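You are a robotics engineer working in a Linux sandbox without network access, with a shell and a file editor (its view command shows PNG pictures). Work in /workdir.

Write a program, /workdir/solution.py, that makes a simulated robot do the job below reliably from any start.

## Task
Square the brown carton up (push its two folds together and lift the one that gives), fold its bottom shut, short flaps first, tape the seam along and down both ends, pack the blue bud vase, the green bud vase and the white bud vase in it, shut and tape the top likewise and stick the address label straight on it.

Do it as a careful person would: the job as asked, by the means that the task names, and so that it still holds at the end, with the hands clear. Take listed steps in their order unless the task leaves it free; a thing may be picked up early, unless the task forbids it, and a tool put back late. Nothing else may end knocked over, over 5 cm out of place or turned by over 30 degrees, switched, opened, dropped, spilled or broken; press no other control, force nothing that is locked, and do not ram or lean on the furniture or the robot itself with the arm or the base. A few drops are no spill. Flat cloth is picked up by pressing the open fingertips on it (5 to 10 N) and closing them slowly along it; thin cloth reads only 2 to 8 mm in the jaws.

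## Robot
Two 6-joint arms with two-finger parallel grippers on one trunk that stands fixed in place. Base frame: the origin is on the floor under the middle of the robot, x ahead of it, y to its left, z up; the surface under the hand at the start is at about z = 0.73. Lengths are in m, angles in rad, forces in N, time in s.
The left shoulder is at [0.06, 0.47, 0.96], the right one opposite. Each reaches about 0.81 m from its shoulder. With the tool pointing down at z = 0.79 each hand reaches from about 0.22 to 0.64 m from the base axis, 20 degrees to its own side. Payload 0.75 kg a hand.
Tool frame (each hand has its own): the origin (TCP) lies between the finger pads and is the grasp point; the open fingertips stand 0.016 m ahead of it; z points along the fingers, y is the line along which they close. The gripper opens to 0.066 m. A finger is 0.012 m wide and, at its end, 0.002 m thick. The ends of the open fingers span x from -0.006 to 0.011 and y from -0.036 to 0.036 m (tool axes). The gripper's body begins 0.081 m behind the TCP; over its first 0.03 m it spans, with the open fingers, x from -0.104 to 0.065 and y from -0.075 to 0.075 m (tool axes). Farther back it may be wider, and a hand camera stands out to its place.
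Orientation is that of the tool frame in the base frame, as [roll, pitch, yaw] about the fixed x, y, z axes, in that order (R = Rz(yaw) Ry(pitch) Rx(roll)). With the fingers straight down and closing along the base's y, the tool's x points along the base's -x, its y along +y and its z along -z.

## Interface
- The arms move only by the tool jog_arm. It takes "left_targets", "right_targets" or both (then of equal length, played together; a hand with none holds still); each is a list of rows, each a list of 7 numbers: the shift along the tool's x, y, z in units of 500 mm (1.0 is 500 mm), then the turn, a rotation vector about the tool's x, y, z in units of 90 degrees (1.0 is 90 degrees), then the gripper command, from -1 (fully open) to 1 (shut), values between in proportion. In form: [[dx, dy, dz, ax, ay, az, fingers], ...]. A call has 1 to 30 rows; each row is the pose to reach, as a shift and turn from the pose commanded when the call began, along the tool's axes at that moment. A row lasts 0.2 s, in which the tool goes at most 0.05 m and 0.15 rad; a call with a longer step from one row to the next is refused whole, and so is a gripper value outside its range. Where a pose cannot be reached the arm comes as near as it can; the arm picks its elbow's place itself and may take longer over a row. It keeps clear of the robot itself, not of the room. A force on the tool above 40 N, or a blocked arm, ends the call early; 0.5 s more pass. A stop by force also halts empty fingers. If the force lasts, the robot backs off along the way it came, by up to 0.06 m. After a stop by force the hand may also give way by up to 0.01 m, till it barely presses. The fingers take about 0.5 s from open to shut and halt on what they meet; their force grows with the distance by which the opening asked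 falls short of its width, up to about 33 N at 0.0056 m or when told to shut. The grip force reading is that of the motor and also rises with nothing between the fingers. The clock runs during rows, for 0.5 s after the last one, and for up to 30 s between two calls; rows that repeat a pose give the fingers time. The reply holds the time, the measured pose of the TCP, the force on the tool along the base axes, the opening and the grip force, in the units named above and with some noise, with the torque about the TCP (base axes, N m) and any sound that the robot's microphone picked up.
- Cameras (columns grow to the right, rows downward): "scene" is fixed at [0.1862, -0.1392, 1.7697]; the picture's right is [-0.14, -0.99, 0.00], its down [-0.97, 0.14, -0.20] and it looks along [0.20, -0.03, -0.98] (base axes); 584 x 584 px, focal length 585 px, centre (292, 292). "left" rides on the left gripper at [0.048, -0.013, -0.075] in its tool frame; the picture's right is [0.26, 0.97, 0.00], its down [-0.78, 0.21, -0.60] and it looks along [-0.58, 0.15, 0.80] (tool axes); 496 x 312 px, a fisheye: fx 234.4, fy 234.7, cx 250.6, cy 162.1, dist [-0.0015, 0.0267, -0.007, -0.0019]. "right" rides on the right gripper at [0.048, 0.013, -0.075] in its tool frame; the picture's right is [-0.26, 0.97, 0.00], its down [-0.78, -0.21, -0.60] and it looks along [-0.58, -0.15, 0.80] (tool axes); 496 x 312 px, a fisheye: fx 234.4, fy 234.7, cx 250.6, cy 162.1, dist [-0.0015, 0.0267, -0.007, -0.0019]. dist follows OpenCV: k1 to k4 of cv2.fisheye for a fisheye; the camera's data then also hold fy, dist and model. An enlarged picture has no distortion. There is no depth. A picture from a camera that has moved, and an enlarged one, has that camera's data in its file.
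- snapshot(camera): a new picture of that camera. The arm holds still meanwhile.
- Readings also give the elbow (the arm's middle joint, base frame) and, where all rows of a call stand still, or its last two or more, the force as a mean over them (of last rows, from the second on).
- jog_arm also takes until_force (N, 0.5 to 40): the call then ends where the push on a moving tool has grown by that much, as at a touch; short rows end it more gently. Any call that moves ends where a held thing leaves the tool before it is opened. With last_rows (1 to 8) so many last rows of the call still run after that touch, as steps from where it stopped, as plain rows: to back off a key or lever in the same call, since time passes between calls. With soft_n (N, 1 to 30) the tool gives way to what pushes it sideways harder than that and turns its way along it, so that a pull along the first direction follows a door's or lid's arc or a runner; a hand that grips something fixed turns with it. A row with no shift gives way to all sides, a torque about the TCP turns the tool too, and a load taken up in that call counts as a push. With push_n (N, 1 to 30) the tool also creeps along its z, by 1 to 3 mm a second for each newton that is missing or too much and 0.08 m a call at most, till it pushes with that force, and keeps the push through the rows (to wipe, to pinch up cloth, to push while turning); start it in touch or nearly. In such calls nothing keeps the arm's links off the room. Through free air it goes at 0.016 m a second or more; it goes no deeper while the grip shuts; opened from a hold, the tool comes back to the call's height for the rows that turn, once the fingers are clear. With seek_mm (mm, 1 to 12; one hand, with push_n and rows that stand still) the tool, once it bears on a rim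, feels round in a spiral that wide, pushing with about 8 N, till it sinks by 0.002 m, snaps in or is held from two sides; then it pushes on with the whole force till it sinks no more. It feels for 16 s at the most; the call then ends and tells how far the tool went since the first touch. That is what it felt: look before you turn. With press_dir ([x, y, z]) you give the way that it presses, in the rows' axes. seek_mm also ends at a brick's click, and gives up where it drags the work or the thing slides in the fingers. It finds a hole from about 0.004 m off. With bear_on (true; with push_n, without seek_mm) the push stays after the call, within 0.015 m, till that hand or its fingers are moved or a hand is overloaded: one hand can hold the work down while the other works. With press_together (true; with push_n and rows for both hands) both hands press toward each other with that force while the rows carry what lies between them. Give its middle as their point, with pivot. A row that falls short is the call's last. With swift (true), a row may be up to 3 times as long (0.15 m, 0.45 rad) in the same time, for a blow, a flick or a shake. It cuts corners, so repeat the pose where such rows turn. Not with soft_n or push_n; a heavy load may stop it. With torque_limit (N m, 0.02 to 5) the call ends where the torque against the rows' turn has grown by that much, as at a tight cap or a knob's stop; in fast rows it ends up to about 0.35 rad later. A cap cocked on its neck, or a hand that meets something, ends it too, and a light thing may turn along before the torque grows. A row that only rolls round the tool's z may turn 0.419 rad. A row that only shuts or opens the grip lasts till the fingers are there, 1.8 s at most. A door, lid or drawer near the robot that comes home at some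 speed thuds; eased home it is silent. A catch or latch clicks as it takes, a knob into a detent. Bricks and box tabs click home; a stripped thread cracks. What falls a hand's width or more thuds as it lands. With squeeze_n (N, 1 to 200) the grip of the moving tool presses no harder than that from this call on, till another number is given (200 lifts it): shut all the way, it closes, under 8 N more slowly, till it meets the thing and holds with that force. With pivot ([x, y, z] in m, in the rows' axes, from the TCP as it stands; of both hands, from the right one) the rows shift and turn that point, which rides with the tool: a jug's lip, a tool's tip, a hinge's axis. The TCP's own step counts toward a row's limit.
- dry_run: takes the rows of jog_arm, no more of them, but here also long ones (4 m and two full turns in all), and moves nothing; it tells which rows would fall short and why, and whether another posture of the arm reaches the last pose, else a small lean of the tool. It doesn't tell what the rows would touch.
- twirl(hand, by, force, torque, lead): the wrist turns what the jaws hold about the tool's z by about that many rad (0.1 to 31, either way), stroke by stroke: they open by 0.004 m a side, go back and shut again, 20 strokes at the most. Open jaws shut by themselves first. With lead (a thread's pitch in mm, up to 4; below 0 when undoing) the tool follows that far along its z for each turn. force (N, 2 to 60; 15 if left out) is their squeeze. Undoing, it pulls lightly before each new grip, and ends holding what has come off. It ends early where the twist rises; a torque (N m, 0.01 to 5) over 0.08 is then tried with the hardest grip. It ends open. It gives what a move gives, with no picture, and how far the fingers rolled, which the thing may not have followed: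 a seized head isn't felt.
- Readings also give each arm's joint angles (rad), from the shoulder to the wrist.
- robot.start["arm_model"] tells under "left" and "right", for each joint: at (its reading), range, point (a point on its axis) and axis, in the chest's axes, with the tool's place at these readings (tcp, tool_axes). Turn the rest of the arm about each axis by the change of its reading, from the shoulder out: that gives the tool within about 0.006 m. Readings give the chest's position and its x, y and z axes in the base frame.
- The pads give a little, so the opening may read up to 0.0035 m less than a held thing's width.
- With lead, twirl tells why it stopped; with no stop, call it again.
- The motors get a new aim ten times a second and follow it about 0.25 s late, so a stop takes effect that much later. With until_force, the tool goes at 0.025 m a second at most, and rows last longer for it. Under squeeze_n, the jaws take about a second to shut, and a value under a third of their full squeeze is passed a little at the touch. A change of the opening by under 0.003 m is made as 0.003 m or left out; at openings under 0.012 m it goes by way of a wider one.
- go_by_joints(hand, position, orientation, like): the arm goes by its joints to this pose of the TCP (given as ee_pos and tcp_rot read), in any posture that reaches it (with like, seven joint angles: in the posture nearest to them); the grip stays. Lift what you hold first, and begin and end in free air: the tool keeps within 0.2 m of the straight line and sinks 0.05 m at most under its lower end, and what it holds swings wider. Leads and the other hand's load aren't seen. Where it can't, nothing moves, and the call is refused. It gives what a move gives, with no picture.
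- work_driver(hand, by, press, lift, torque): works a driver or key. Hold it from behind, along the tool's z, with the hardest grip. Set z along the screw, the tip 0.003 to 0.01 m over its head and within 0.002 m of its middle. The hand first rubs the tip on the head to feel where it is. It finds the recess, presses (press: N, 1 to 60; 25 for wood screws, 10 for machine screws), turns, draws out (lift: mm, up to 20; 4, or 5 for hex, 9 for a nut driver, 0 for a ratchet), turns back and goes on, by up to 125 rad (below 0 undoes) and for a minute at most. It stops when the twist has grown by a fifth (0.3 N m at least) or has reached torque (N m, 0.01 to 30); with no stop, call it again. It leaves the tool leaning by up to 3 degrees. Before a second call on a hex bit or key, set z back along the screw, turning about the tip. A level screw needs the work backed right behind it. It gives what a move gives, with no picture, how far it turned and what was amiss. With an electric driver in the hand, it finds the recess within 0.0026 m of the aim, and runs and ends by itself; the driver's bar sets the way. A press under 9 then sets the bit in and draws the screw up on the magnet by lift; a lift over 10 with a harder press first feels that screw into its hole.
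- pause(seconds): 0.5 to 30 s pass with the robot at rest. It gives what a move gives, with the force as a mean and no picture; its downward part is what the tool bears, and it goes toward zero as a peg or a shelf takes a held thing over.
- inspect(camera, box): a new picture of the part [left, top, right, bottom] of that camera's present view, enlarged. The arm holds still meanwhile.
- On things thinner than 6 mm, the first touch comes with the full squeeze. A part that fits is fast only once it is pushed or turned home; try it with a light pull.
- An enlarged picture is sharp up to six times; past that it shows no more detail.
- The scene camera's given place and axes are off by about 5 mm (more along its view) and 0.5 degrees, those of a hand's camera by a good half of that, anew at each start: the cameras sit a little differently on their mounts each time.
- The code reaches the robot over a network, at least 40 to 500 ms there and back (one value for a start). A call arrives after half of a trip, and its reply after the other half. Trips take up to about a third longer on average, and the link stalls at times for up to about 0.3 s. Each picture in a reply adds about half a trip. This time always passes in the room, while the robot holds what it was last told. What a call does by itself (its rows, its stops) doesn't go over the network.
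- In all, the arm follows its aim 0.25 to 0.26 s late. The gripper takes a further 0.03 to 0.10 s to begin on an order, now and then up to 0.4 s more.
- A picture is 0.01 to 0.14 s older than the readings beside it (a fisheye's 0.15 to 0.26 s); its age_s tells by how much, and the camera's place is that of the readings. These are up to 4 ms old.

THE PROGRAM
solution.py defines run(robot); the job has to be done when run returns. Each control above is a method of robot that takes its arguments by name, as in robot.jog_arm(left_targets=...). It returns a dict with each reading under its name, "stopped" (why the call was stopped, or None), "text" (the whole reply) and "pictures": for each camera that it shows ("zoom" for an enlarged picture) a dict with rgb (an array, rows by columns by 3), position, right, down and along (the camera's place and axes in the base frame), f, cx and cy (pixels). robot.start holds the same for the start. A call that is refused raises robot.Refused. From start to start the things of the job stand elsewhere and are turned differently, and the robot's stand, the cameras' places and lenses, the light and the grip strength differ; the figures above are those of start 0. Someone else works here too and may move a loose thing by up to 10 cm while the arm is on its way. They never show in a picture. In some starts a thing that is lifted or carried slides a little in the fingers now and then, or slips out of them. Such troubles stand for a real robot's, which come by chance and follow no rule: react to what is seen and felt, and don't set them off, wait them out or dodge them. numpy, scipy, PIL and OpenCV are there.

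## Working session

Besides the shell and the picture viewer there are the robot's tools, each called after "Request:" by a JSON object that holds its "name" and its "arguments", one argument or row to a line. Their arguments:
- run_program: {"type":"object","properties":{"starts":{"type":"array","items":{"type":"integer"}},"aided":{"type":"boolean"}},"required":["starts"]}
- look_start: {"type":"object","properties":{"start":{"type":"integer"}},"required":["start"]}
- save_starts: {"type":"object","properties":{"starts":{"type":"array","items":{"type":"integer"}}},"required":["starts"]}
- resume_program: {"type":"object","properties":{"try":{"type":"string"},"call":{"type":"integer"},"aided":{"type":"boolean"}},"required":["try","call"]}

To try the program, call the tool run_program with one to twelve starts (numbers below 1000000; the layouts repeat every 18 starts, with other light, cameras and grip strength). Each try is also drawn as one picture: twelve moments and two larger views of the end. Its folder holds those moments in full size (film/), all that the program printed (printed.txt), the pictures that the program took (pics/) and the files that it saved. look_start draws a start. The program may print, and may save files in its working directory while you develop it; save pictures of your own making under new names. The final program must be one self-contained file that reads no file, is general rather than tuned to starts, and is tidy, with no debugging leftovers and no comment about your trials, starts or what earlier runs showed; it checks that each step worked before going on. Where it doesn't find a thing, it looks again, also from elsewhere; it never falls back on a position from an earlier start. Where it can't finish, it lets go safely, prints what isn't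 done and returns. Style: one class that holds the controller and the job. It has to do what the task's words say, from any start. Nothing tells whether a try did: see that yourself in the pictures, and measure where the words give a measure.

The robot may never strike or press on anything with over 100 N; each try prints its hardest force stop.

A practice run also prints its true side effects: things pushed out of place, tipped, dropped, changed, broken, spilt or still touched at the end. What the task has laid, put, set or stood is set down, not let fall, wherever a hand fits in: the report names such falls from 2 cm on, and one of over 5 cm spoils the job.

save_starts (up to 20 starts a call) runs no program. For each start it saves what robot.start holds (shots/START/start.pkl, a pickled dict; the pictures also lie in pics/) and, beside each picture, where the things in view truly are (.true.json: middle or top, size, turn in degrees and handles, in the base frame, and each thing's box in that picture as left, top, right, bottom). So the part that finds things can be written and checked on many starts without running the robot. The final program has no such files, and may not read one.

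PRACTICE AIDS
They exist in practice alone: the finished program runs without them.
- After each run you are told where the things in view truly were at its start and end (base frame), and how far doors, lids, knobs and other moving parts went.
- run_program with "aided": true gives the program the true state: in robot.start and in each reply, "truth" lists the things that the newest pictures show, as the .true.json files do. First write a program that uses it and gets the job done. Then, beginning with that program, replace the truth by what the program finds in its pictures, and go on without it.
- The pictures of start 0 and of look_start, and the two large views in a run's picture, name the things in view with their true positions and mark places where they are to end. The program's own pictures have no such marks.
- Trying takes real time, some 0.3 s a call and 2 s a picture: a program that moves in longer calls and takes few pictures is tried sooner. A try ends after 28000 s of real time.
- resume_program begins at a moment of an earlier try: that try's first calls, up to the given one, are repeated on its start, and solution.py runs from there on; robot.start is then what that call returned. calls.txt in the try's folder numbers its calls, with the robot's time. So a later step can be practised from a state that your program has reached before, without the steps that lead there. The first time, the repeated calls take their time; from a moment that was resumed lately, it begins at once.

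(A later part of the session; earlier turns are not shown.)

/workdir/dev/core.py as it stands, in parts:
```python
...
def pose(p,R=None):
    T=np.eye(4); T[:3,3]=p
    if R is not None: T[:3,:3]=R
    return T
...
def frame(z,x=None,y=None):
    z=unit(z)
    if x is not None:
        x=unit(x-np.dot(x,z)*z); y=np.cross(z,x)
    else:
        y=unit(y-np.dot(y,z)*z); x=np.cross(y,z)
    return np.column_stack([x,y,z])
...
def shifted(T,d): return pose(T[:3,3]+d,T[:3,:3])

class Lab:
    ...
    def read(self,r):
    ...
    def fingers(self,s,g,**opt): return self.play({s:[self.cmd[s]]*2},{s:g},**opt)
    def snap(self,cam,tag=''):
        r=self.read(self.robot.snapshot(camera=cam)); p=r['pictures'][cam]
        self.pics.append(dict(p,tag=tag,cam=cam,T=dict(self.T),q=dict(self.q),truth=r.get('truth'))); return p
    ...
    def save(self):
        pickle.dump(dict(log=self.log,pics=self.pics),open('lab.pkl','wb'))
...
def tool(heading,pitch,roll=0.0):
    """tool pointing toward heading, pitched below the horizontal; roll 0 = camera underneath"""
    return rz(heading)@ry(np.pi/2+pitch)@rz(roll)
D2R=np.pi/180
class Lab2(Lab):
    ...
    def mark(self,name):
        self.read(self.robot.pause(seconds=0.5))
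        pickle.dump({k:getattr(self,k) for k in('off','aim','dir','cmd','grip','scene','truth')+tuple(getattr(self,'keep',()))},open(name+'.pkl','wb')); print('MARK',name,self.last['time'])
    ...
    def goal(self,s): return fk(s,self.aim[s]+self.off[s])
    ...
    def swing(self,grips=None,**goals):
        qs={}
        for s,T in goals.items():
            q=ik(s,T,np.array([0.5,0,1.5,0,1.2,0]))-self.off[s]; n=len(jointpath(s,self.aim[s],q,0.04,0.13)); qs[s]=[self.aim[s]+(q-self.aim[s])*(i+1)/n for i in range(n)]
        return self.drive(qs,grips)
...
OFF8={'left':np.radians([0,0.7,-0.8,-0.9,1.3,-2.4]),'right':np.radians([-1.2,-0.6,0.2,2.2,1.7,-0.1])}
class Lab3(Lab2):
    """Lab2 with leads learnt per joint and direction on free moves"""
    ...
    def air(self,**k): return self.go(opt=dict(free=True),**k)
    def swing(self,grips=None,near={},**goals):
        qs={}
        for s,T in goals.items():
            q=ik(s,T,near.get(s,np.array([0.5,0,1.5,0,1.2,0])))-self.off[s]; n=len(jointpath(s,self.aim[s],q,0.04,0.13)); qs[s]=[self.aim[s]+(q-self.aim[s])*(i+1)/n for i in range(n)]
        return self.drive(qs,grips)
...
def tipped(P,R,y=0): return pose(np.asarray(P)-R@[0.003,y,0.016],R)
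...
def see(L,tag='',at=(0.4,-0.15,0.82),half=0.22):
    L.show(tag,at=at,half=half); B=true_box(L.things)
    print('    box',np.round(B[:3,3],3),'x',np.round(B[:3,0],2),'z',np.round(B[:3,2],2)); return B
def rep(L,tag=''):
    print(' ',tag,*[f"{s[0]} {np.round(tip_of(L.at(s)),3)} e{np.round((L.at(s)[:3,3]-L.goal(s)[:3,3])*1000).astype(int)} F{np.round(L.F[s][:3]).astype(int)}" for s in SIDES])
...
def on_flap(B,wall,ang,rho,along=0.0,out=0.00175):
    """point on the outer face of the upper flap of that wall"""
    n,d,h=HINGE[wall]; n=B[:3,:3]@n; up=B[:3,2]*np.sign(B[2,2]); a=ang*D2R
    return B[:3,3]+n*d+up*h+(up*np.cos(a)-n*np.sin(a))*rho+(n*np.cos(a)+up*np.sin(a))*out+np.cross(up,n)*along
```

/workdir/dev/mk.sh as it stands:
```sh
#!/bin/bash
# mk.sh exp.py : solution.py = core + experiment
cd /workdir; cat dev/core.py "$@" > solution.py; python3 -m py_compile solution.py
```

Request:
{"name": "resume_program", "arguments": {
  "try": "030_start8",
  "call": 67,
  "aided": true
}}

```text
start 8: the program ran to its end; ended at 178 s after 16 calls; force stops 3, the hardest at 40 N; side effects: parcel back bottom is still touched; picture: runs/031_start8/film.png
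truly, at the start (base frame, m): brown carton middle [0.401, -0.127, 0.732], turned -82.0 degrees; bud vase middle [0.348, 0.215, 0.777], turned 75.0 degrees; brown carton inside top [0.359, -0.133, 0.798], turned -82.0 degrees; bud vase middle [0.331, 0.12, 0.777], turned 75.0 degrees; bud vase middle [0.42, 0.15, 0.777], turned 75.0 degrees; address label middle [0.538, 0.106, 0.805], turned -89.0 degrees; brown carton left wall middle [0.396, -0.092, 0.738], turned to 2.0 degrees (shut 90.0, open 0.0); brown carton front bottom flap middle [0.321, -0.138, 0.732], turned to 0.0 degrees (shut 90.0, open 0.0); brown carton left bottom flap middle [0.319, -0.103, 0.738], turned to 0.0 degrees (shut 90.0, open 0.0); brown carton back wall middle [0.42, -0.255, 0.74], turned to 178.0 degrees (shut 90.0, open 0.0); brown carton back bottom flap middle [0.339, -0.267, 0.74], turned to 0.0 degrees (shut 90.0, open 0.0); brown carton left top flap middle [0.473, -0.081, 0.738], turned to 0.0 degrees (shut 90.0, open 0.0); brown carton front top flap middle [0.482, -0.115, 0.732], turned to 0.0 degrees (shut 90.0, open 0.0); vase board middle [0.377, 0.157, 0.736], turned -105.0 degrees; brown carton back top flap middle [0.5, -0.244, 0.74], turned to 0.0 degrees (shut 90.0, open 0.0); label feeder middle [0.57, 0.106, 0.767], turned -89.0 degrees
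truly, at the end (base frame, m): brown carton middle [0.455, -0.266, 0.844], turned -9.0 degrees; bud vase middle [0.348, 0.215, 0.777], turned 75.0 degrees; brown carton inside top [0.465, -0.201, 0.887], turned -9.0 degrees; bud vase middle [0.331, 0.12, 0.777], turned 75.0 degrees; bud vase middle [0.42, 0.15, 0.777], turned 75.0 degrees; address label middle [0.538, 0.106, 0.805], turned -89.0 degrees; brown carton back bottom flap middle [0.479, -0.137, 0.928], turned to 1.8 degrees (shut 90.0, open 0.0); brown carton left bottom flap middle [0.395, -0.191, 0.905], turned to 61.5 degrees (shut 90.0, open 0.0); brown carton front bottom flap middle [0.455, -0.267, 0.925], turned to 1.5 degrees (shut 90.0, open 0.0); brown carton back wall middle [0.48, -0.135, 0.847], turned to 91.8 degrees (shut 90.0, open 0.0); brown carton left wall middle [0.367, -0.185, 0.845], turned to 88.2 degrees (shut 90.0, open 0.0); brown carton right bottom flap middle [0.54, -0.212, 0.906], turned to 59.8 degrees (shut 90.0, open 0.0); brown carton back top flap middle [0.48, -0.133, 0.765], turned to 0.3 degrees (shut 90.0, open 0.0); brown carton right wall middle [0.568, -0.216, 0.845], turned to 88.2 degrees (shut 90.0, open 0.0); brown carton left top flap middle [0.367, -0.183, 0.768], turned to -0.0 degrees (shut 90.0, open 0.0); brown carton front top flap middle [0.455, -0.265, 0.763], turned to 0.2 degrees (shut 90.0, open 0.0)
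truly, parts that move: brown carton left wall turns from 90 (shut) to 0 (open) degrees: 2 at the start, 2 to 89.9 on the way, 88.2 at the end; brown carton front bottom flap turns from 90 (shut) to 0 (open) degrees: 0 at the start, 0 to 6.2 on the way, 1.5 at the end; brown carton left bottom flap turns from 90 (shut) to 0 (open) degrees: 0 at the start, 0 to 105.1 on the way, 61.5 at the end; brown carton back wall turns from 90 (shut) to 0 (open) degrees: 178 at the start, 90.1 to 178 on the way, 91.8 at the end; brown carton back bottom flap turns from 90 (shut) to 0 (open) degrees: 0 at the start, -4.8 to 6.1 on the way, 1.8 at the end; brown carton left top flap turns from 90 (shut) to 0 (open) degrees: 0 at the start, 0 to 0 on the way, -0 at the end; brown carton front top flap turns from 90 (shut) to 0 (open) degrees: 0 at the start, -1 to 0.7 on the way, 0.2 at the end; brown carton back top flap turns from 90 (shut) to 0 (open) degrees: 0 at the start, 0 to 2.7 on the way, 0.3 at the end
[153.4] : brown carton [0.369, -0.258, 0.844] yaw -31.0 tilt 90; bbf=-4.8 btf=0.6 bw=92.3 fbf=0.9 lbf=61.5 ltf=-0 lw=87.7 rbf=59.9 rtf=-0 rw=87.7
    box [ 0.405 -0.203  0.844] x [ 0.85 -0.52  0.  ] z [ 0. -0. -1.]
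[ 0.425  -0.1326  0.9319] [ 0.3678 -0.1656  0.9319] [ 0.4028 -0.2829  0.9371]
  ready l [ 0.405 -0.132  0.934] e[0 3 2] F[ 2 -3  6] r [ 0.396 -0.297  0.939] e[2 0 2] F[4 0 6]
  in l [ 0.404 -0.157  0.93 ] e[18  9  2] F[-1 12  5] r [ 0.417 -0.276  0.93 ] e[  2 -13  -2] F[-14 -18   3]
[160.2] : brown carton [0.429, -0.274, 0.844] yaw -10.0 tilt 90; bbf=6.1 btf=0.7 bw=90.2 fbf=6.2 ftf=0.5 lbf=61.6 ltf=-0 lw=89.8 rbf=59.9 rw=89.8
    box [ 0.441 -0.208  0.844] x [ 0.98 -0.18 -0.  ] z [-0.  0. -1.]
   >> ['stopped in row 5 (left hand): the force on the tool passed its limit at 40 N (the readings are from after the stop); the commanded pose is now the measured one']
  in l [ 0.413 -0.157  0.929] e[0 0 0] F[ 6 -9  4] r [ 0.425 -0.277  0.924] e[0 0 0] F[ 9  1 -2]
[161.7] : brown carton [0.437, -0.274, 0.844] yaw -11.0 tilt 90; bbf=6.1 btf=0.5 bw=90.1 fbf=5.5 ftf=0.2 lbf=61.5 ltf=-0 lw=89.9 rbf=60 rw=89.9
    box [ 0.45  -0.208  0.844] x [ 0.98 -0.19 -0.  ] z [-0.  0. -1.]
   >> ['stopped in row 5 (left hand): the force on the tool passed its limit at 40 N (the readings are from after the stop); the commanded pose is now the measured one']
  in l [ 0.419 -0.154  0.929] e[0 0 0] F[-3  8 -2] r [ 0.433 -0.273  0.926] e[0 0 0] F[ 4 -1 -1]
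[163.3] : brown carton [0.45, -0.269, 0.844] yaw -8.0 tilt 90; bbf=6 btf=0.3 bw=90.1 fbf=5.5 ftf=-0.4 lbf=61.5 ltf=-0 lw=89.9 rbf=60 rw=89.9
    box [ 0.459 -0.203  0.844] x [ 0.99 -0.14 -0.  ] z [ 0.    0.01 -1.  ]
   >> ['stopped in row 6 (left hand): the force on the tool passed its limit at 40 N (the readings are from after the stop); the commanded pose is now the measured one']
  in l [ 0.434 -0.15   0.934] e[0 0 0] F[  6 -10   2] r [ 0.441 -0.27   0.905] e[0 0 0] F[ 0 -2 -5]
[165.1] : brown carton [0.456, -0.263, 0.844] yaw -11.0 tilt 88; bbf=6 btf=0.3 bw=90.1 fbf=2.6 ftf=-0.9 lbf=61.5 ltf=-0 lw=89.9 rbf=60.1 rw=89.9
    box [ 0.469 -0.197  0.846] x [ 0.98 -0.19  0.  ] z [ 0.01  0.04 -1.  ]
[177.0] : brown carton [0.455, -0.266, 0.844] yaw -9.0 tilt 89; bbf=1.8 btf=0.3 bw=91.8 fbf=1.5 ftf=0.2 lbf=61.5 ltf=-0 lw=88.2 rbf=59.8 rw=88.2
    box [ 0.467 -0.2    0.845] x [ 0.99 -0.17 -0.  ] z [ 0.    0.02 -1.  ]
MARK long 178.2
```

```bash
cd /workdir
cat > dev/e18.py <<'E'
def run(robot):
    L=Lab3(robot,OFF8,'/workdir/runs/030_start8/short.pkl')
    try: go(L)
    finally: L.save()
def go(L):
    B=see(L)
    RR=tool(149*D2R,72*D2R,np.pi/2)
    r=lambda a,o=0.002: tipped(on_flap(B,'right',a,0.04,out=o),RR)
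    L.go(left=shifted(L.goal('left'),[-0.03,0.1,0.02]),right=shifted(L.goal('right'),Z*0.02))
    L.swing(right=shifted(r(60),Z*0.09),near=dict(right=np.array([0.5,0,1.5,0,1.2,-1])))
    L.air(right=r(55,0.008)); a0=55
    for top in(100,115,130,145):
        A=np.linspace(a0,top,6); a0=top; L.go(right=[r(a) for a in A],step=0.012); rep(L,'in'); see(L)
    L.snap('right')
    L.go(right=[r(a) for a in np.linspace(145,60,8)],step=0.012); see(L)
    L.go(right=[r(a) for a in np.linspace(60,145,8)],step=0.012); L.read(L.robot.pause(seconds=10))
    L.go(right=[r(a) for a in np.linspace(145,60,8)],step=0.012); see(L)
E
bash dev/mk.sh dev/e18.py
```

```text
(no output)
```

Request:
{"name": "resume_program", "arguments": {
  "try": "030_start8",
  "call": 67,
  "aided": true
}}

```text
start 8: the program ran to its end; ended at 184 s after 19 calls; force stops 0; side effects: none; picture: runs/032_start8/film.png
truly, at the start (base frame, m): brown carton middle [0.401, -0.127, 0.732], turned -82.0 degrees; bud vase middle [0.348, 0.215, 0.777], turned 75.0 degrees; brown carton inside top [0.359, -0.133, 0.798], turned -82.0 degrees; bud vase middle [0.331, 0.12, 0.777], turned 75.0 degrees; bud vase middle [0.42, 0.15, 0.777], turned 75.0 degrees; address label middle [0.538, 0.106, 0.805], turned -89.0 degrees; brown carton left wall middle [0.396, -0.092, 0.738], turned to 2.0 degrees (shut 90.0, open 0.0); brown carton front bottom flap middle [0.321, -0.138, 0.732], turned to 0.0 degrees (shut 90.0, open 0.0); brown carton left bottom flap middle [0.319, -0.103, 0.738], turned to 0.0 degrees (shut 90.0, open 0.0); brown carton back wall middle [0.42, -0.255, 0.74], turned to 178.0 degrees (shut 90.0, open 0.0); brown carton back bottom flap middle [0.339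, -0.267, 0.74], turned to 0.0 degrees (shut 90.0, open 0.0); brown carton left top flap middle [0.473, -0.081, 0.738], turned to 0.0 degrees (shut 90.0, open 0.0); brown carton front top flap middle [0.482, -0.115, 0.732], turned to 0.0 degrees (shut 90.0, open 0.0); vase board middle [0.377, 0.157, 0.736], turned -105.0 degrees; brown carton back top flap middle [0.5, -0.244, 0.74], turned to 0.0 degrees (shut 90.0, open 0.0); label feeder middle [0.57, 0.106, 0.767], turned -89.0 degrees
truly, at the end (base frame, m): brown carton middle [0.388, -0.269, 0.844], turned -32.0 degrees; bud vase middle [0.348, 0.215, 0.777], turned 75.0 degrees; brown carton inside top [0.423, -0.212, 0.886], turned -32.0 degrees; bud vase middle [0.331, 0.12, 0.777], turned 75.0 degrees; bud vase middle [0.42, 0.15, 0.777], turned 75.0 degrees; address label middle [0.538, 0.106, 0.805], turned -89.0 degrees; brown carton right bottom flap middle [0.485, -0.249, 0.896], turned to 76.7 degrees (shut 90.0, open 0.0); brown carton back bottom flap middle [0.465, -0.156, 0.925], turned to -4.9 degrees (shut 90.0, open 0.0); brown carton front bottom flap middle [0.388, -0.269, 0.925], turned to 0.9 degrees (shut 90.0, open 0.0); brown carton right wall middle [0.512, -0.267, 0.844], turned to 87.1 degrees (shut 90.0, open 0.0); brown carton back wall middle [0.463, -0.159, 0.844], turned to 92.9 degrees (shut 90.0, open 0.0); brown carton left bottom flap middle [0.363, -0.177, 0.904], turned to 61.3 degrees (shut 90.0, open 0.0); brown carton right top flap middle [0.512, -0.267, 0.767], turned to -0.0 degrees (shut 90.0, open 0.0); brown carton left wall middle [0.339, -0.16, 0.844], turned to 87.1 degrees (shut 90.0, open 0.0); brown carton back top flap middle [0.463, -0.159, 0.763],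 turned to 0.7 degrees (shut 90.0, open 0.0); brown carton front top flap middle [0.388, -0.269, 0.763], turned to 0.7 degrees (shut 90.0, open 0.0)
truly, parts that move: brown carton left wall turns from 90 (shut) to 0 (open) degrees: 2 at the start, 2 to 87.7 on the way, 87.1 at the end; brown carton front bottom flap turns from 90 (shut) to 0 (open) degrees: 0 at the start, 0 to 0.9 on the way, 0.9 at the end; brown carton left bottom flap turns from 90 (shut) to 0 (open) degrees: 0 at the start, 0 to 61.5 on the way, 61.3 at the end; brown carton back wall turns from 90 (shut) to 0 (open) degrees: 178 at the start, 92.3 to 178 on the way, 92.9 at the end; brown carton back bottom flap turns from 90 (shut) to 0 (open) degrees: 0 at the start, -4.9 to 0 on the way, -4.9 at the end; brown carton left top flap turns from 90 (shut) to 0 (open) degrees: 0 at the start, 0 to 0 on the way, -0 at the end; brown carton front top flap turns from 90 (shut) to 0 (open) degrees: 0 at the start, 0 to 0.7 on the way, 0.7 at the end; brown carton back top flap turns from 90 (shut) to 0 (open) degrees: 0 at the start, 0 to 0.7 on the way, 0.7 at the end
[153.4] : brown carton [0.369, -0.258, 0.844] yaw -31.0 tilt 90; bbf=-4.8 btf=0.6 bw=92.3 fbf=0.9 lbf=61.5 ltf=-0 lw=87.7 rbf=59.9 rtf=-0 rw=87.7
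    box [ 0.405 -0.203  0.844] x [ 0.85 -0.52  0.  ] z [ 0. -0. -1.]
  in l [ 0.255 -0.027  1.015] e[1 1 2] F[  4 -13   1] r [ 0.46  -0.236  0.887] e[ 1 -1  3] F[5 2 8]
[160.2] : brown carton [0.368, -0.258, 0.844] yaw -31.0 tilt 90; bbf=-4.8 btf=0.6 bw=92.5 fbf=0.9 ftf=0.7 lbf=61.5 lw=87.5 rbf=100 rtf=-0 rw=87.5
    box [ 0.405 -0.202  0.844] x [ 0.85 -0.53  0.  ] z [ 0.  0. -1.]
  in l [ 0.255 -0.027  1.016] e[1 1 3] F[  4 -11   2] r [ 0.46  -0.236  0.876] e[0 1 2] F[-2  0  7]
[162.2] : brown carton [0.368, -0.258, 0.844] yaw -31.0 tilt 90; bbf=-4.8 btf=0.6 bw=92.6 fbf=0.9 ftf=0.7 lbf=61.5 lw=87.4 rbf=118 rtf=-0 rw=87.4
    box [ 0.405 -0.202  0.844] x [ 0.85 -0.53  0.  ] z [ 0.  0. -1.]
  in l [ 0.255 -0.027  1.015] e[1 1 2] F[  3 -10   0] r [ 0.465 -0.238  0.868] e[0 1 3] F[-16  -7   4]
[164.1] : brown carton [0.37, -0.26, 0.847] yaw -31.0 tilt 90; bbf=-4.8 btf=0.7 bw=92.6 fbf=0.9 ftf=0.7 lbf=61.5 lw=87.4 rbf=131 rtf=-0 rw=87.4
    box [ 0.407 -0.204  0.847] x [ 0.85 -0.53 -0.03] z [-0.02  0.02 -1.  ]
  in l [ 0.255 -0.027  1.016] e[1 2 3] F[  2 -10   0] r [ 0.471 -0.241  0.859] e[0 2 2] F[-16  -6   3]
[165.9] : brown carton [0.379, -0.266, 0.855] yaw -31.0 tilt 90; bbf=-4.8 btf=0.7 bw=92.6 fbf=0.9 ftf=0.7 lbf=61.5 lw=87.4 rbf=136 rtf=-0 rw=87.4
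    box [ 0.416 -0.21   0.855] x [ 0.84 -0.53 -0.11] z [-0.09  0.07 -0.99]
[168.4] : brown carton [0.384, -0.268, 0.844] yaw -32.0 tilt 90; bbf=-4.9 btf=0.7 bw=92.6 fbf=0.9 ftf=0.7 lbf=61.3 lw=87.4 rbf=76.7 rtf=-0 rw=87.4
    box [ 0.422 -0.213  0.844] x [ 0.84 -0.55  0.  ] z [ 0.  0. -1.]
[183.4] : brown carton [0.388, -0.269, 0.844] yaw -32.0 tilt 90; bbf=-4.9 btf=0.7 bw=92.9 fbf=0.9 ftf=0.7 lbf=61.3 lw=87.1 rbf=76.7 rtf=-0 rw=87.1
    box [ 0.426 -0.214  0.844] x [ 0.84 -0.54  0.  ] z [ 0.  0. -1.]
```

```bash
cd /workdir
cat > dev/e19.py <<'E'
def run(robot):
    L=Lab3(robot,OFF8,'/workdir/runs/029_start8/stood.pkl')
    try: go(L)
    finally: L.save()
def go(L):
    B=see(L)
    RL=tool(-42*D2R,40*D2R,0); yl=0.021*np.sign(RL[:,1]@B[:3,1])
    def tp(P,R,y=0): return pose(np.asarray(P)-R@[0.007,y,0.016],R)
    sg=np.sign((on_flap(B,'left',0,0,along=1)-on_flap(B,'left',0,0))@-B[:3,1])
    l=lambda a,o=0.002: tp(on_flap(B,'left',a,0.04,along=sg*0.033,out=o),RL,yl)
    r=lambda a,o=0.003: tipped(on_flap(B,'right',a,0.04,out=o),tool(150*D2R,np.interp(a,[0,90,135],[64,66,72])*D2R,np.pi/2))
    L.swing(left=shifted(l(0,0.03),Z*0.06),right=shifted(r(0,0.02),Z*0.05),grips=dict(left=-0.2,right=1),near=dict(right=np.array([0.5,0,1.5,0,1.2,-1])))
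    L.air(left=l(0,0.015),right=r(0,0.015)); rep(L,'ready')
    A=np.linspace(0,102,12); L.go(left=[l(a) for a in A],right=[r(a) for a in A],step=0.012); rep(L,'in'); see(L)
    A=np.linspace(102,139,6); L.go(right=[r(a) for a in A],step=0.012); rep(L,'over'); see(L)
    L.read(L.robot.pause(seconds=15))
    L.go(right=[r(a) for a in np.linspace(139,70,6)]+[shifted(r(70),Z*0.1)],step=0.02); B=see(L)
    RR=tool(70*D2R,55*D2R,0); sg=np.sign((on_flap(B,'front',0,0,along=1)-on_flap(B,'front',0,0))@-B[:3,0])
    r=lambda a,o=0.003: tipped(on_flap(B,'front',a,0.05,along=sg*0.03,out=o),RR)
    L.swing(right=shifted(r(0,0.03),Z*0.06)); L.air(right=r(0,0.015)); a0=0
    for top in(30,60,85):
        A=np.linspace(a0,top,5); a0=top; L.go(right=[r(a) for a in A],step=0.012); rep(L,'in'); see(L)
    L.mark('front')
E
bash dev/mk.sh dev/e19.py
```

```text
(no output)
```

Request:
{"name": "resume_program", "arguments": {
  "try": "029_start8",
  "call": 35,
  "aided": true
}}

```text
start 8: the program ran to its end; ended at 104 s after 19 calls; force stops 0; side effects: parcel back bottom is still touched; parcel front bottom is still touched; parcel left bottom is still touched; picture: runs/033_start8/film.png
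truly, at the start (base frame, m): brown carton middle [0.401, -0.127, 0.732], turned -82.0 degrees; bud vase middle [0.348, 0.215, 0.777], turned 75.0 degrees; brown carton inside top [0.359, -0.133, 0.798], turned -82.0 degrees; bud vase middle [0.331, 0.12, 0.777], turned 75.0 degrees; bud vase middle [0.42, 0.15, 0.777], turned 75.0 degrees; address label middle [0.538, 0.106, 0.805], turned -89.0 degrees; brown carton left wall middle [0.396, -0.092, 0.738], turned to 2.0 degrees (shut 90.0, open 0.0); brown carton front bottom flap middle [0.321, -0.138, 0.732], turned to 0.0 degrees (shut 90.0, open 0.0); brown carton left bottom flap middle [0.319, -0.103, 0.738], turned to 0.0 degrees (shut 90.0, open 0.0); brown carton back wall middle [0.42, -0.255, 0.74], turned to 178.0 degrees (shut 90.0, open 0.0); brown carton back bottom flap middle [0.339, -0.267, 0.74], turned to 0.0 degrees (shut 90.0, open 0.0); brown carton left top flap middle [0.473, -0.081, 0.738], turned to 0.0 degrees (shut 90.0, open 0.0); brown carton front top flap middle [0.482, -0.115, 0.732], turned to 0.0 degrees (shut 90.0, open 0.0); vase board middle [0.377, 0.157, 0.736], turned -105.0 degrees; brown carton back top flap middle [0.5, -0.244, 0.74], turned to 0.0 degrees (shut 90.0, open 0.0); label feeder middle [0.57, 0.106, 0.767], turned -89.0 degrees
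truly, at the end (base frame, m): brown carton middle [0.312, -0.201, 0.845], turned -7.0 degrees; bud vase middle [0.348, 0.215, 0.777], turned 75.0 degrees; brown carton inside top [0.32, -0.134, 0.886], turned -7.0 degrees; bud vase middle [0.331, 0.12, 0.777], turned 75.0 degrees; bud vase middle [0.42, 0.15, 0.777], turned 75.0 degrees; address label middle [0.538, 0.106, 0.805], turned -89.0 degrees; brown carton back bottom flap middle [0.431, -0.127, 0.922], turned to -23.8 degrees (shut 90.0, open 0.0); brown carton front bottom flap middle [0.312, -0.202, 0.926], turned to -3.0 degrees (shut 90.0, open 0.0); brown carton back wall middle [0.43, -0.141, 0.844], turned to 147.7 degrees (shut 90.0, open 0.0); brown carton left bottom flap middle [0.272, -0.159, 0.921], turned to 5.5 degrees (shut 90.0, open 0.0); brown carton right bottom flap middle [0.47, -0.184, 0.922], turned to 1.2 degrees (shut 90.0, open 0.0); brown carton left wall middle [0.271, -0.157, 0.844], turned to 32.3 degrees (shut 90.0, open 0.0); brown carton right wall middle [0.471, -0.185, 0.844], turned to 32.3 degrees (shut 90.0, open 0.0); brown carton front top flap middle [0.312, -0.201, 0.763], turned to 0.1 degrees (shut 90.0, open 0.0); brown carton back top flap middle [0.43, -0.141, 0.763], turned to -2.0 degrees (shut 90.0, open 0.0); brown carton left top flap middle [0.271, -0.158, 0.767], turned to -0.0 degrees (shut 90.0, open 0.0)
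truly, parts that move: brown carton left wall turns from 90 (shut) to 0 (open) degrees: 2 at the start, 2 to 87.3 on the way, 32.3 at the end; brown carton front bottom flap turns from 90 (shut) to 0 (open) degrees: 0 at the start, -3 to 0.1 on the way, -3 at the end; brown carton left bottom flap turns from 90 (shut) to 0 (open) degrees: 0 at the start, 0 to 7.4 on the way, 5.5 at the end; brown carton back wall turns from 90 (shut) to 0 (open) degrees: 178 at the start, 92.7 to 178 on the way, 147.7 at the end; brown carton back bottom flap turns from 90 (shut) to 0 (open) degrees: 0 at the start, -23.8 to 0 on the way, -23.8 at the end; brown carton left top flap turns from 90 (shut) to 0 (open) degrees: 0 at the start, 0 to 0 on the way, -0 at the end; brown carton front top flap turns from 90 (shut) to 0 (open) degrees: 0 at the start, 0 to 0.1 on the way, 0.1 at the end; brown carton back top flap turns from 90 (shut) to 0 (open) degrees: 0 at the start, -2 to 0 on the way, -2 at the end
[65.7] : brown carton [0.37, -0.257, 0.844] yaw -30.0 tilt 90; bbf=-4.7 btf=0 bw=92.7 fbf=0.1 lbf=-0 lw=87.3 rbf=0 rw=87.3
    box [ 0.406 -0.201  0.844] x [ 0.86 -0.51  0.  ] z [ 0. -0. -1.]
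  ready l [ 0.339 -0.096  0.927] e[ 0  2 -4] F[ 1 -3  5] r [ 0.508 -0.261  0.926] e[ 1 -1 -3] F[30  9  3]
  in l [ 0.387 -0.132  0.91 ] e[ 1 -5 24] F[ 1 -5 15] r [ 0.464 -0.233  0.891] e[ 4 -2  8] F[20  5  2]
[74.0] : brown carton [0.318, -0.234, 0.844] yaw -17.0 tilt 90; bbf=-18.8 btf=-0.9 bw=129 fbf=-2.4 lbf=7.4 ltf=-0 lw=51 rbf=8.6 rtf=-0 rw=51
    box [ 0.374 -0.198  0.844] x [ 0.89 -0.45  0.02] z [ 0.01 -0.03 -1.  ]
  over l [ 0.387 -0.131  0.906] e[ 1 -4 21] F[ 1 -6 15] r [ 0.471 -0.239  0.863] e[ 2 -1  2] F[-4 -3  4]
[75.9] : brown carton [0.319, -0.232, 0.844] yaw -16.0 tilt 90; bbf=-19.7 btf=-0.7 bw=130 fbf=-2.5 lbf=7.4 ltf=-0 lw=50.1 rbf=3.7 rtf=-0 rw=50.1
    box [ 0.375 -0.196  0.844] x [ 0.9  -0.44  0.02] z [ 0.01 -0.03 -1.  ]
[94.5] : brown carton [0.36, -0.267, 0.846] yaw -13.0 tilt 91; bbf=-21.9 btf=-2 bw=107 fbf=-1.5 ftf=0.1 lbf=6.3 ltf=-0 lw=72.6 rbf=1.2 rw=72.6
    box [ 0.393 -0.21   0.845] x [ 0.94 -0.33  0.01] z [ 0.   -0.02 -1.  ]
  in l [ 0.386 -0.13   0.902] e[ 0 -3 17] F[-1  3 12] r [ 0.348 -0.241  0.935] e[-2 -2 -4] F[-10  -8   0]
[99.6] : brown carton [0.333, -0.232, 0.845] yaw -7.0 tilt 91; bbf=-23.3 btf=-2 bw=131 fbf=-0.5 ftf=0.1 lbf=4.4 ltf=-0 lw=49.3 rbf=1.2 rw=49.3
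    box [ 0.381 -0.189  0.845] x [ 0.93 -0.36  0.01] z [-0.01 -0.04 -1.  ]
  in l [ 0.386 -0.13   0.902] e[ 0 -3 17] F[-2  4 12] r [ 0.355 -0.223  0.918] e[-1 -1 -3] F[-10  -8   0]
[101.3] : brown carton [0.317, -0.21, 0.845] yaw -7.0 tilt 91; bbf=-23.7 btf=-2 bw=143 fbf=-2.2 ftf=0.1 lbf=5.1 ltf=-0 lw=37 rbf=1.2 rw=37
    box [ 0.373 -0.179  0.844] x [ 0.91 -0.42  0.02] z [-0.01 -0.06 -1.  ]
  in l [ 0.386 -0.13   0.902] e[ 0 -3 17] F[-2  3 12] r [ 0.36  -0.214  0.901] e[0 1 0] F[ 3 -1  6]
[103.0] : brown carton [0.312, -0.201, 0.845] yaw -7.0 tilt 91; bbf=-23.7 btf=-2 bw=148 fbf=-3 ftf=0.1 lbf=5.5 ltf=-0 lw=32.3 rbf=1.2 rw=32.3
    box [ 0.37  -0.174  0.844] x [ 0.89 -0.45  0.02] z [-0.01 -0.06 -1.  ]
MARK front 104.2
```

```bash
cd /workdir
cat > dev/e19.py <<'E'
def run(robot):
    L=Lab3(robot,OFF8,'/workdir/runs/029_start8/stood.pkl')
    try: go(L)
    finally: L.save()
def go(L):
    B=see(L)
    RL=tool(-30*D2R,40*D2R,0); yl=0.021*np.sign(RL[:,1]@B[:3,1])
    def tp(P,R,y=0): return pose(np.asarray(P)-R@[0.007,y,0.016],R)
    l=lambda a,o=0.002: tp(on_flap(B,'left',a,0.045,out=o),RL)
    r=lambda a,o=0.003: tipped(on_flap(B,'right',a,0.042,out=o),tool(150*D2R,np.interp(a,[0,90,135],[64,66,72])*D2R,np.pi/2))
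    L.swing(left=shifted(l(0,0.03),Z*0.06),right=shifted(r(0,0.02),Z*0.05),grips=dict(left=-0.2,right=1),near=dict(right=np.array([0.5,0,1.5,0,1.2,-1])))
    L.air(left=l(0,0.015),right=r(0,0.015)); rep(L,'ready')
    A=np.linspace(0,106,12); L.go(left=[l(a) for a in A],right=[r(a) for a in A],step=0.012); rep(L,'in'); see(L)
    A=np.linspace(106,139,6); L.go(right=[r(a) for a in A],step=0.012); rep(L,'over'); see(L)
    L.read(L.robot.pause(seconds=15))
    L.go(right=[r(a) for a in np.linspace(139,70,6)]+[shifted(r(70),Z*0.1)],step=0.02)
    L.go(left=[l(a) for a in np.linspace(106,40,5)]+[l(0,0.025)],step=0.02); B=see(L)
    RL=tool(-40*D2R,40*D2R,0)
    sg=np.sign((on_flap(B,'left',0,0,along=1)-on_flap(B,'left',0,0))@-B[:3,1])
    l=lambda a,o=0.002: tp(on_flap(B,'left',a,0.04,along=sg*0.033,out=o),RL,yl)
    L.go(left=[l(0,0.025)]+[l(a) for a in np.linspace(20,106,8)],step=0.015); rep(L,'Q'); B=see(L)
    RR=tool(70*D2R,55*D2R,0); sg=np.sign((on_flap(B,'front',0,0,along=1)-on_flap(B,'front',0,0))@-B[:3,0])
    r=lambda a,o=0.003: tipped(on_flap(B,'front',a,0.05,along=sg*0.03,out=o),RR)
    L.swing(right=shifted(r(0,0.03),Z*0.06)); L.air(right=r(0,0.015)); a0=0
    for top in(30,60,95):
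        A=np.linspace(a0,top,5); a0=top; L.go(right=[r(a) for a in A],step=0.012); rep(L,'in'); see(L)
    L.mark('front')
E
bash dev/mk.sh dev/e19.py
```

```text
(no output)
```

Request:
{"name": "resume_program", "arguments": {
  "try": "029_start8",
  "call": 35,
  "aided": true
}}

```text
start 8: the program ran to its end; ended at 110 s after 22 calls; force stops 0; side effects: parcel is still touched; parcel left bottom is still touched; parcel front bottom is still touched; picture: runs/034_start8/film.png
truly, at the start (base frame, m): brown carton middle [0.401, -0.127, 0.732], turned -82.0 degrees; bud vase middle [0.348, 0.215, 0.777], turned 75.0 degrees; brown carton inside top [0.359, -0.133, 0.798], turned -82.0 degrees; bud vase middle [0.331, 0.12, 0.777], turned 75.0 degrees; bud vase middle [0.42, 0.15, 0.777], turned 75.0 degrees; address label middle [0.538, 0.106, 0.805], turned -89.0 degrees; brown carton left wall middle [0.396, -0.092, 0.738], turned to 2.0 degrees (shut 90.0, open 0.0); brown carton front bottom flap middle [0.321, -0.138, 0.732], turned to 0.0 degrees (shut 90.0, open 0.0); brown carton left bottom flap middle [0.319, -0.103, 0.738], turned to 0.0 degrees (shut 90.0, open 0.0); brown carton back wall middle [0.42, -0.255, 0.74], turned to 178.0 degrees (shut 90.0, open 0.0); brown carton back bottom flap middle [0.339, -0.267, 0.74], turned to 0.0 degrees (shut 90.0, open 0.0); brown carton left top flap middle [0.473, -0.081, 0.738], turned to 0.0 degrees (shut 90.0, open 0.0); brown carton front top flap middle [0.482, -0.115, 0.732], turned to 0.0 degrees (shut 90.0, open 0.0); vase board middle [0.377, 0.157, 0.736], turned -105.0 degrees; brown carton back top flap middle [0.5, -0.244, 0.74], turned to 0.0 degrees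 (shut 90.0, open 0.0); label feeder middle [0.57, 0.106, 0.767], turned -89.0 degrees
truly, at the end (base frame, m): brown carton middle [0.466, -0.189, 0.844], turned 2.0 degrees; bud vase middle [0.348, 0.215, 0.777], turned 75.0 degrees; brown carton inside top [0.463, -0.122, 0.886], turned 2.0 degrees; bud vase middle [0.331, 0.12, 0.777], turned 75.0 degrees; bud vase middle [0.42, 0.15, 0.777], turned 75.0 degrees; address label middle [0.538, 0.106, 0.805], turned -89.0 degrees; brown carton left bottom flap middle [0.397, -0.126, 0.882], turned to 100.8 degrees (shut 90.0, open 0.0); brown carton left wall middle [0.364, -0.126, 0.844], turned to 87.0 degrees (shut 90.0, open 0.0); brown carton front bottom flap middle [0.466, -0.188, 0.925], turned to 1.5 degrees (shut 90.0, open 0.0); brown carton back bottom flap middle [0.466, -0.05, 0.924], turned to -8.1 degrees (shut 90.0, open 0.0); brown carton back wall middle [0.467, -0.055, 0.844], turned to 93.0 degrees (shut 90.0, open 0.0); brown carton left top flap middle [0.364, -0.126, 0.766], turned to -0.0 degrees (shut 90.0, open 0.0); brown carton front top flap middle [0.466, -0.189, 0.763], turned to 0.4 degrees (shut 90.0, open 0.0); brown carton right bottom flap middle [0.535, -0.117, 0.891], turned to 84.0 degrees (shut 90.0, open 0.0); brown carton back top flap middle [0.467, -0.06, 0.762], turned to 7.8 degrees (shut 90.0, open 0.0); brown carton right wall middle [0.568, -0.118, 0.844], turned to 87.0 degrees (shut 90.0, open 0.0)
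truly, parts that move: brown carton left wall turns from 90 (shut) to 0 (open) degrees: 2 at the start, 2 to 87.3 on the way, 87 at the end; brown carton front bottom flap turns from 90 (shut) to 0 (open) degrees: 0 at the start, -1.5 to 3.3 on the way, 1.5 at the end; brown carton left bottom flap turns from 90 (shut) to 0 (open) degrees: 0 at the start, 0 to 105.2 on the way, 100.8 at the end; brown carton back wall turns from 90 (shut) to 0 (open) degrees: 178 at the start, 92.7 to 178 on the way, 93 at the end; brown carton back bottom flap turns from 90 (shut) to 0 (open) degrees: 0 at the start, -8.2 to 0 on the way, -8.1 at the end; brown carton left top flap turns from 90 (shut) to 0 (open) degrees: 0 at the start, 0 to 0 on the way, -0 at the end; brown carton front top flap turns from 90 (shut) to 0 (open) degrees: 0 at the start, 0 to 0.5 on the way, 0.4 at the end; brown carton back top flap turns from 90 (shut) to 0 (open) degrees: 0 at the start, 0 to 9.4 on the way, 7.8 at the end
[65.7] : brown carton [0.37, -0.257, 0.844] yaw -30.0 tilt 90; bbf=-4.7 btf=0 bw=92.7 fbf=0.1 lbf=-0 lw=87.3 rbf=0 rw=87.3
    box [ 0.406 -0.201  0.844] x [ 0.86 -0.51  0.  ] z [ 0. -0. -1.]
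  ready l [ 0.309 -0.141  0.932] e[ 1  2 -4] F[ 0 -4  5] r [ 0.508 -0.26   0.927] e[ 2  0 -3] F[31 10  3]
  in l [ 0.359 -0.173  0.889] e[ 0 -1  8] F[ 1 -6  8] r [ 0.461 -0.232  0.893] e[ 2 -1 14] F[21  7  7]
[73.9] : brown carton [0.362, -0.256, 0.844] yaw -26.0 tilt 90; bbf=-4.8 btf=4.2 bw=93 fbf=-1.5 lbf=94.5 ltf=-0 lw=87 rbf=89.1 rtf=0 rw=87
    box [ 0.394 -0.198  0.844] x [ 0.89 -0.45  0.  ] z [ 0. -0. -1.]
  over l [ 0.359 -0.173  0.887] e[0 0 6] F[ 0 -3  8] r [ 0.466 -0.231  0.868] e[-3  6  9] F[-16  -5  10]
[75.8] : brown carton [0.366, -0.26, 0.845] yaw -25.0 tilt 90; bbf=-4.8 btf=3.8 bw=92.9 fbf=-1.5 lbf=97.7 ltf=-0 lw=87.1 rbf=139 rtf=0 rw=87.1
    box [ 0.397 -0.201  0.845] x [ 0.9  -0.43 -0.01] z [-0.01  0.   -1.  ]
[96.6] : brown carton [0.368, -0.262, 0.844] yaw -25.0 tilt 90; bbf=-4.8 btf=1.6 bw=93 fbf=-1.4 ftf=0.5 lbf=62.1 ltf=-0 lw=87 rbf=84.3 rw=87
    box [ 0.399 -0.203  0.844] x [ 0.9  -0.44 -0.  ] z [-0. -0. -1.]
  Q l [ 0.373 -0.134  0.893] e[ 1 -2 11] F[ 1 -4  9] r [ 0.461 -0.234  1.006] e[ 0 -1  1] F[-8 -4 -3]
[99.9] : brown carton [0.376, -0.252, 0.844] yaw -36.0 tilt 90; bbf=-8.2 btf=1.3 bw=92.9 fbf=-1.4 ftf=0.5 lbf=90.8 ltf=-0 lw=87.1 rbf=84.1 rw=87.1
    box [ 0.417 -0.2    0.844] x [ 0.8 -0.6 -0. ] z [-0. -0. -1.]
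  in l [ 0.373 -0.133  0.892] e[ 0 -2  9] F[ 0 -1  8] r [ 0.368 -0.219  0.938] e[ 1 -2  1] F[-10  -9   0]
[105.0] : brown carton [0.44, -0.228, 0.849] yaw -11.0 tilt 90; bbf=-8.1 btf=9.3 bw=93 fbf=3.3 ftf=0.5 lbf=94.6 ltf=-0 lw=87 rbf=84.1 rw=87
    box [ 0.456 -0.163  0.848] x [ 0.98 -0.2   0.05] z [ 0.05 -0.02 -1.  ]
  in l [ 0.375 -0.133  0.892] e[ 2 -1  9] F[0 7 8] r [ 0.381 -0.204  0.921] e[ 2 -3  1] F[-10  -9   1]
[106.7] : brown carton [0.466, -0.202, 0.859] yaw 1.0 tilt 95; bbf=-8.1 btf=9.4 bw=93 fbf=3.2 ftf=0.5 lbf=99.7 ltf=-0 lw=87 rbf=84 rw=87
    box [ 0.468 -0.136  0.853] x [1.   0.01 0.06] z [ 0.06 -0.09 -0.99]
  in l [ 0.374 -0.132  0.889] e[ 2 -1  6] F[-1  3  5] r [ 0.383 -0.199  0.892] e[ 0 -4  1] F[ 2 -1  6]
[108.4] : brown carton [0.466, -0.189, 0.844] yaw 2.0 tilt 90; bbf=-8.1 btf=7.8 bw=93 fbf=1.5 ftf=0.5 lbf=101 ltf=-0 lw=87 rbf=84 rw=87
    box [ 0.466 -0.122  0.844] x [1.   0.02 0.  ] z [ 0. -0. -1.]
MARK front 109.5
```

```bash
cd /workdir
cat > dev/e19.py <<'E'
def run(robot):
    L=Lab3(robot,OFF8,'/workdir/runs/029_start8/stood.pkl')
    try: go(L)
    finally: L.save()
def top_frame(B):
    """origin: middle of the box at the height of the short hinges; x toward the near (left) end, z up"""
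    x=-B[:3,0]; return pose(B[:3,3]+Z*0.0445,frame(Z,x=x))
def go(L):
    F=top_frame(see(L)); psi=np.arctan2(F[1,0],F[0,0]); W=lambda x,y,z: F[:3,3]+F[:3,:3]@[x,y,z]   # y>0: front (right) side
    RL=tool(psi-np.pi-3*D2R,40*D2R,0); sy=np.sign(RL[:,1]@F[:3,1])
    def tp(P,R,y=0): return pose(np.asarray(P)-R@[0.007,y,0.016],R)
    def short(a,rho,o): a*=D2R; return 0.10175-rho*np.sin(a)+o*np.cos(a),rho*np.cos(a)+o*np.sin(a)
    def l(a,o=0.002): x,z=short(a,0.045,o); return tp(W(x,-0.009,z),RL,sy*0.034)
    def r(a,o=0.003): x,z=short(a,0.042,o); return tipped(W(-x,-0.009,z),tool(psi,np.interp(a,[0,90,135],[64,66,72])*D2R,np.pi/2))
    L.swing(left=shifted(l(0,0.03),Z*0.06),right=shifted(r(0,0.02),Z*0.05),grips=dict(left=-1,right=1),near=dict(right=np.array([0.5,0,1.5,0,1.2,-1])))
    L.air(left=l(0,0.015),right=r(0,0.015)); rep(L,'ready')
    A=np.linspace(0,106,12); L.go(left=[l(a) for a in A],right=[r(a) for a in A],step=0.012); rep(L,'in'); see(L)
    A=np.linspace(106,139,6); L.go(right=[r(a) for a in A],step=0.012); rep(L,'over'); see(L)
    L.read(L.robot.pause(seconds=15))
    x,z=short(106,0.045,0.002)
    for w in(0.05,0.035,0.02):
        L.go(left=tp(W(x,-0.069+w/2,z),RL),grips=dict(left=1-w/0.033))
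    rep(L,'narrow'); see(L)
    L.go(left=tp(W(x,-0.0667,z+0.004),RL),grips=dict(left=1)); L.fingers('left',1); print(L.open)
    L.go(right=[r(a) for a in np.linspace(139,70,6)]+[shifted(r(70),Z*0.1)],step=0.02); rep(L,'vise'); F=top_frame(see(L)); psi=np.arctan2(F[1,0],F[0,0])
    L.mark('vise')
    RR=tool(psi-np.pi/2,48*D2R,0)
    def long(a,rho,o): a*=D2R; return 0.06675-rho*np.sin(a)+o*np.cos(a),0.0035+rho*np.cos(a)+o*np.sin(a)
    def r(a,o=0.002,x=0.045): y,z=long(a,0.05,o); return tp(W(x,y,z),RR)
    L.swing(right=shifted(r(0,0.03),Z*0.06),grips=dict(right=-1)); L.air(right=r(0,0.015)); a0=0
    for top in(30,60,97):
        A=np.linspace(a0,top,5); a0=top; L.go(right=[r(a) for a in A],step=0.012); rep(L,'in'); see(L)
    L.go(right=[r(95,x=-0.02),r(104,x=-0.025)],step=0.015); rep(L,'slid'); F=top_frame(see(L))
    L.fingers('left',-1)
    def l(a,o=0.002): y,z=long(a,np.interp(a,[0,45,90],[0.05,0.045,0.036]),o); return tp(W(0.055,-y,z),RL,-sy*0.034)
    L.go(left=l(0,0.01),step=0.015); a0=0
    for top in(45,108):
        A=np.linspace(a0,top,7); a0=top; L.go(left=[l(a) for a in A],step=0.012); rep(L,'in'); see(L)
    L.read(L.robot.pause(seconds=10))
    L.go(right=shifted(L.goal('right'),[-0.02,-0.06,0.08])); see(L)
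    L.mark('long')
E
bash dev/mk.sh dev/e19.py
```

```text
(no output)
```

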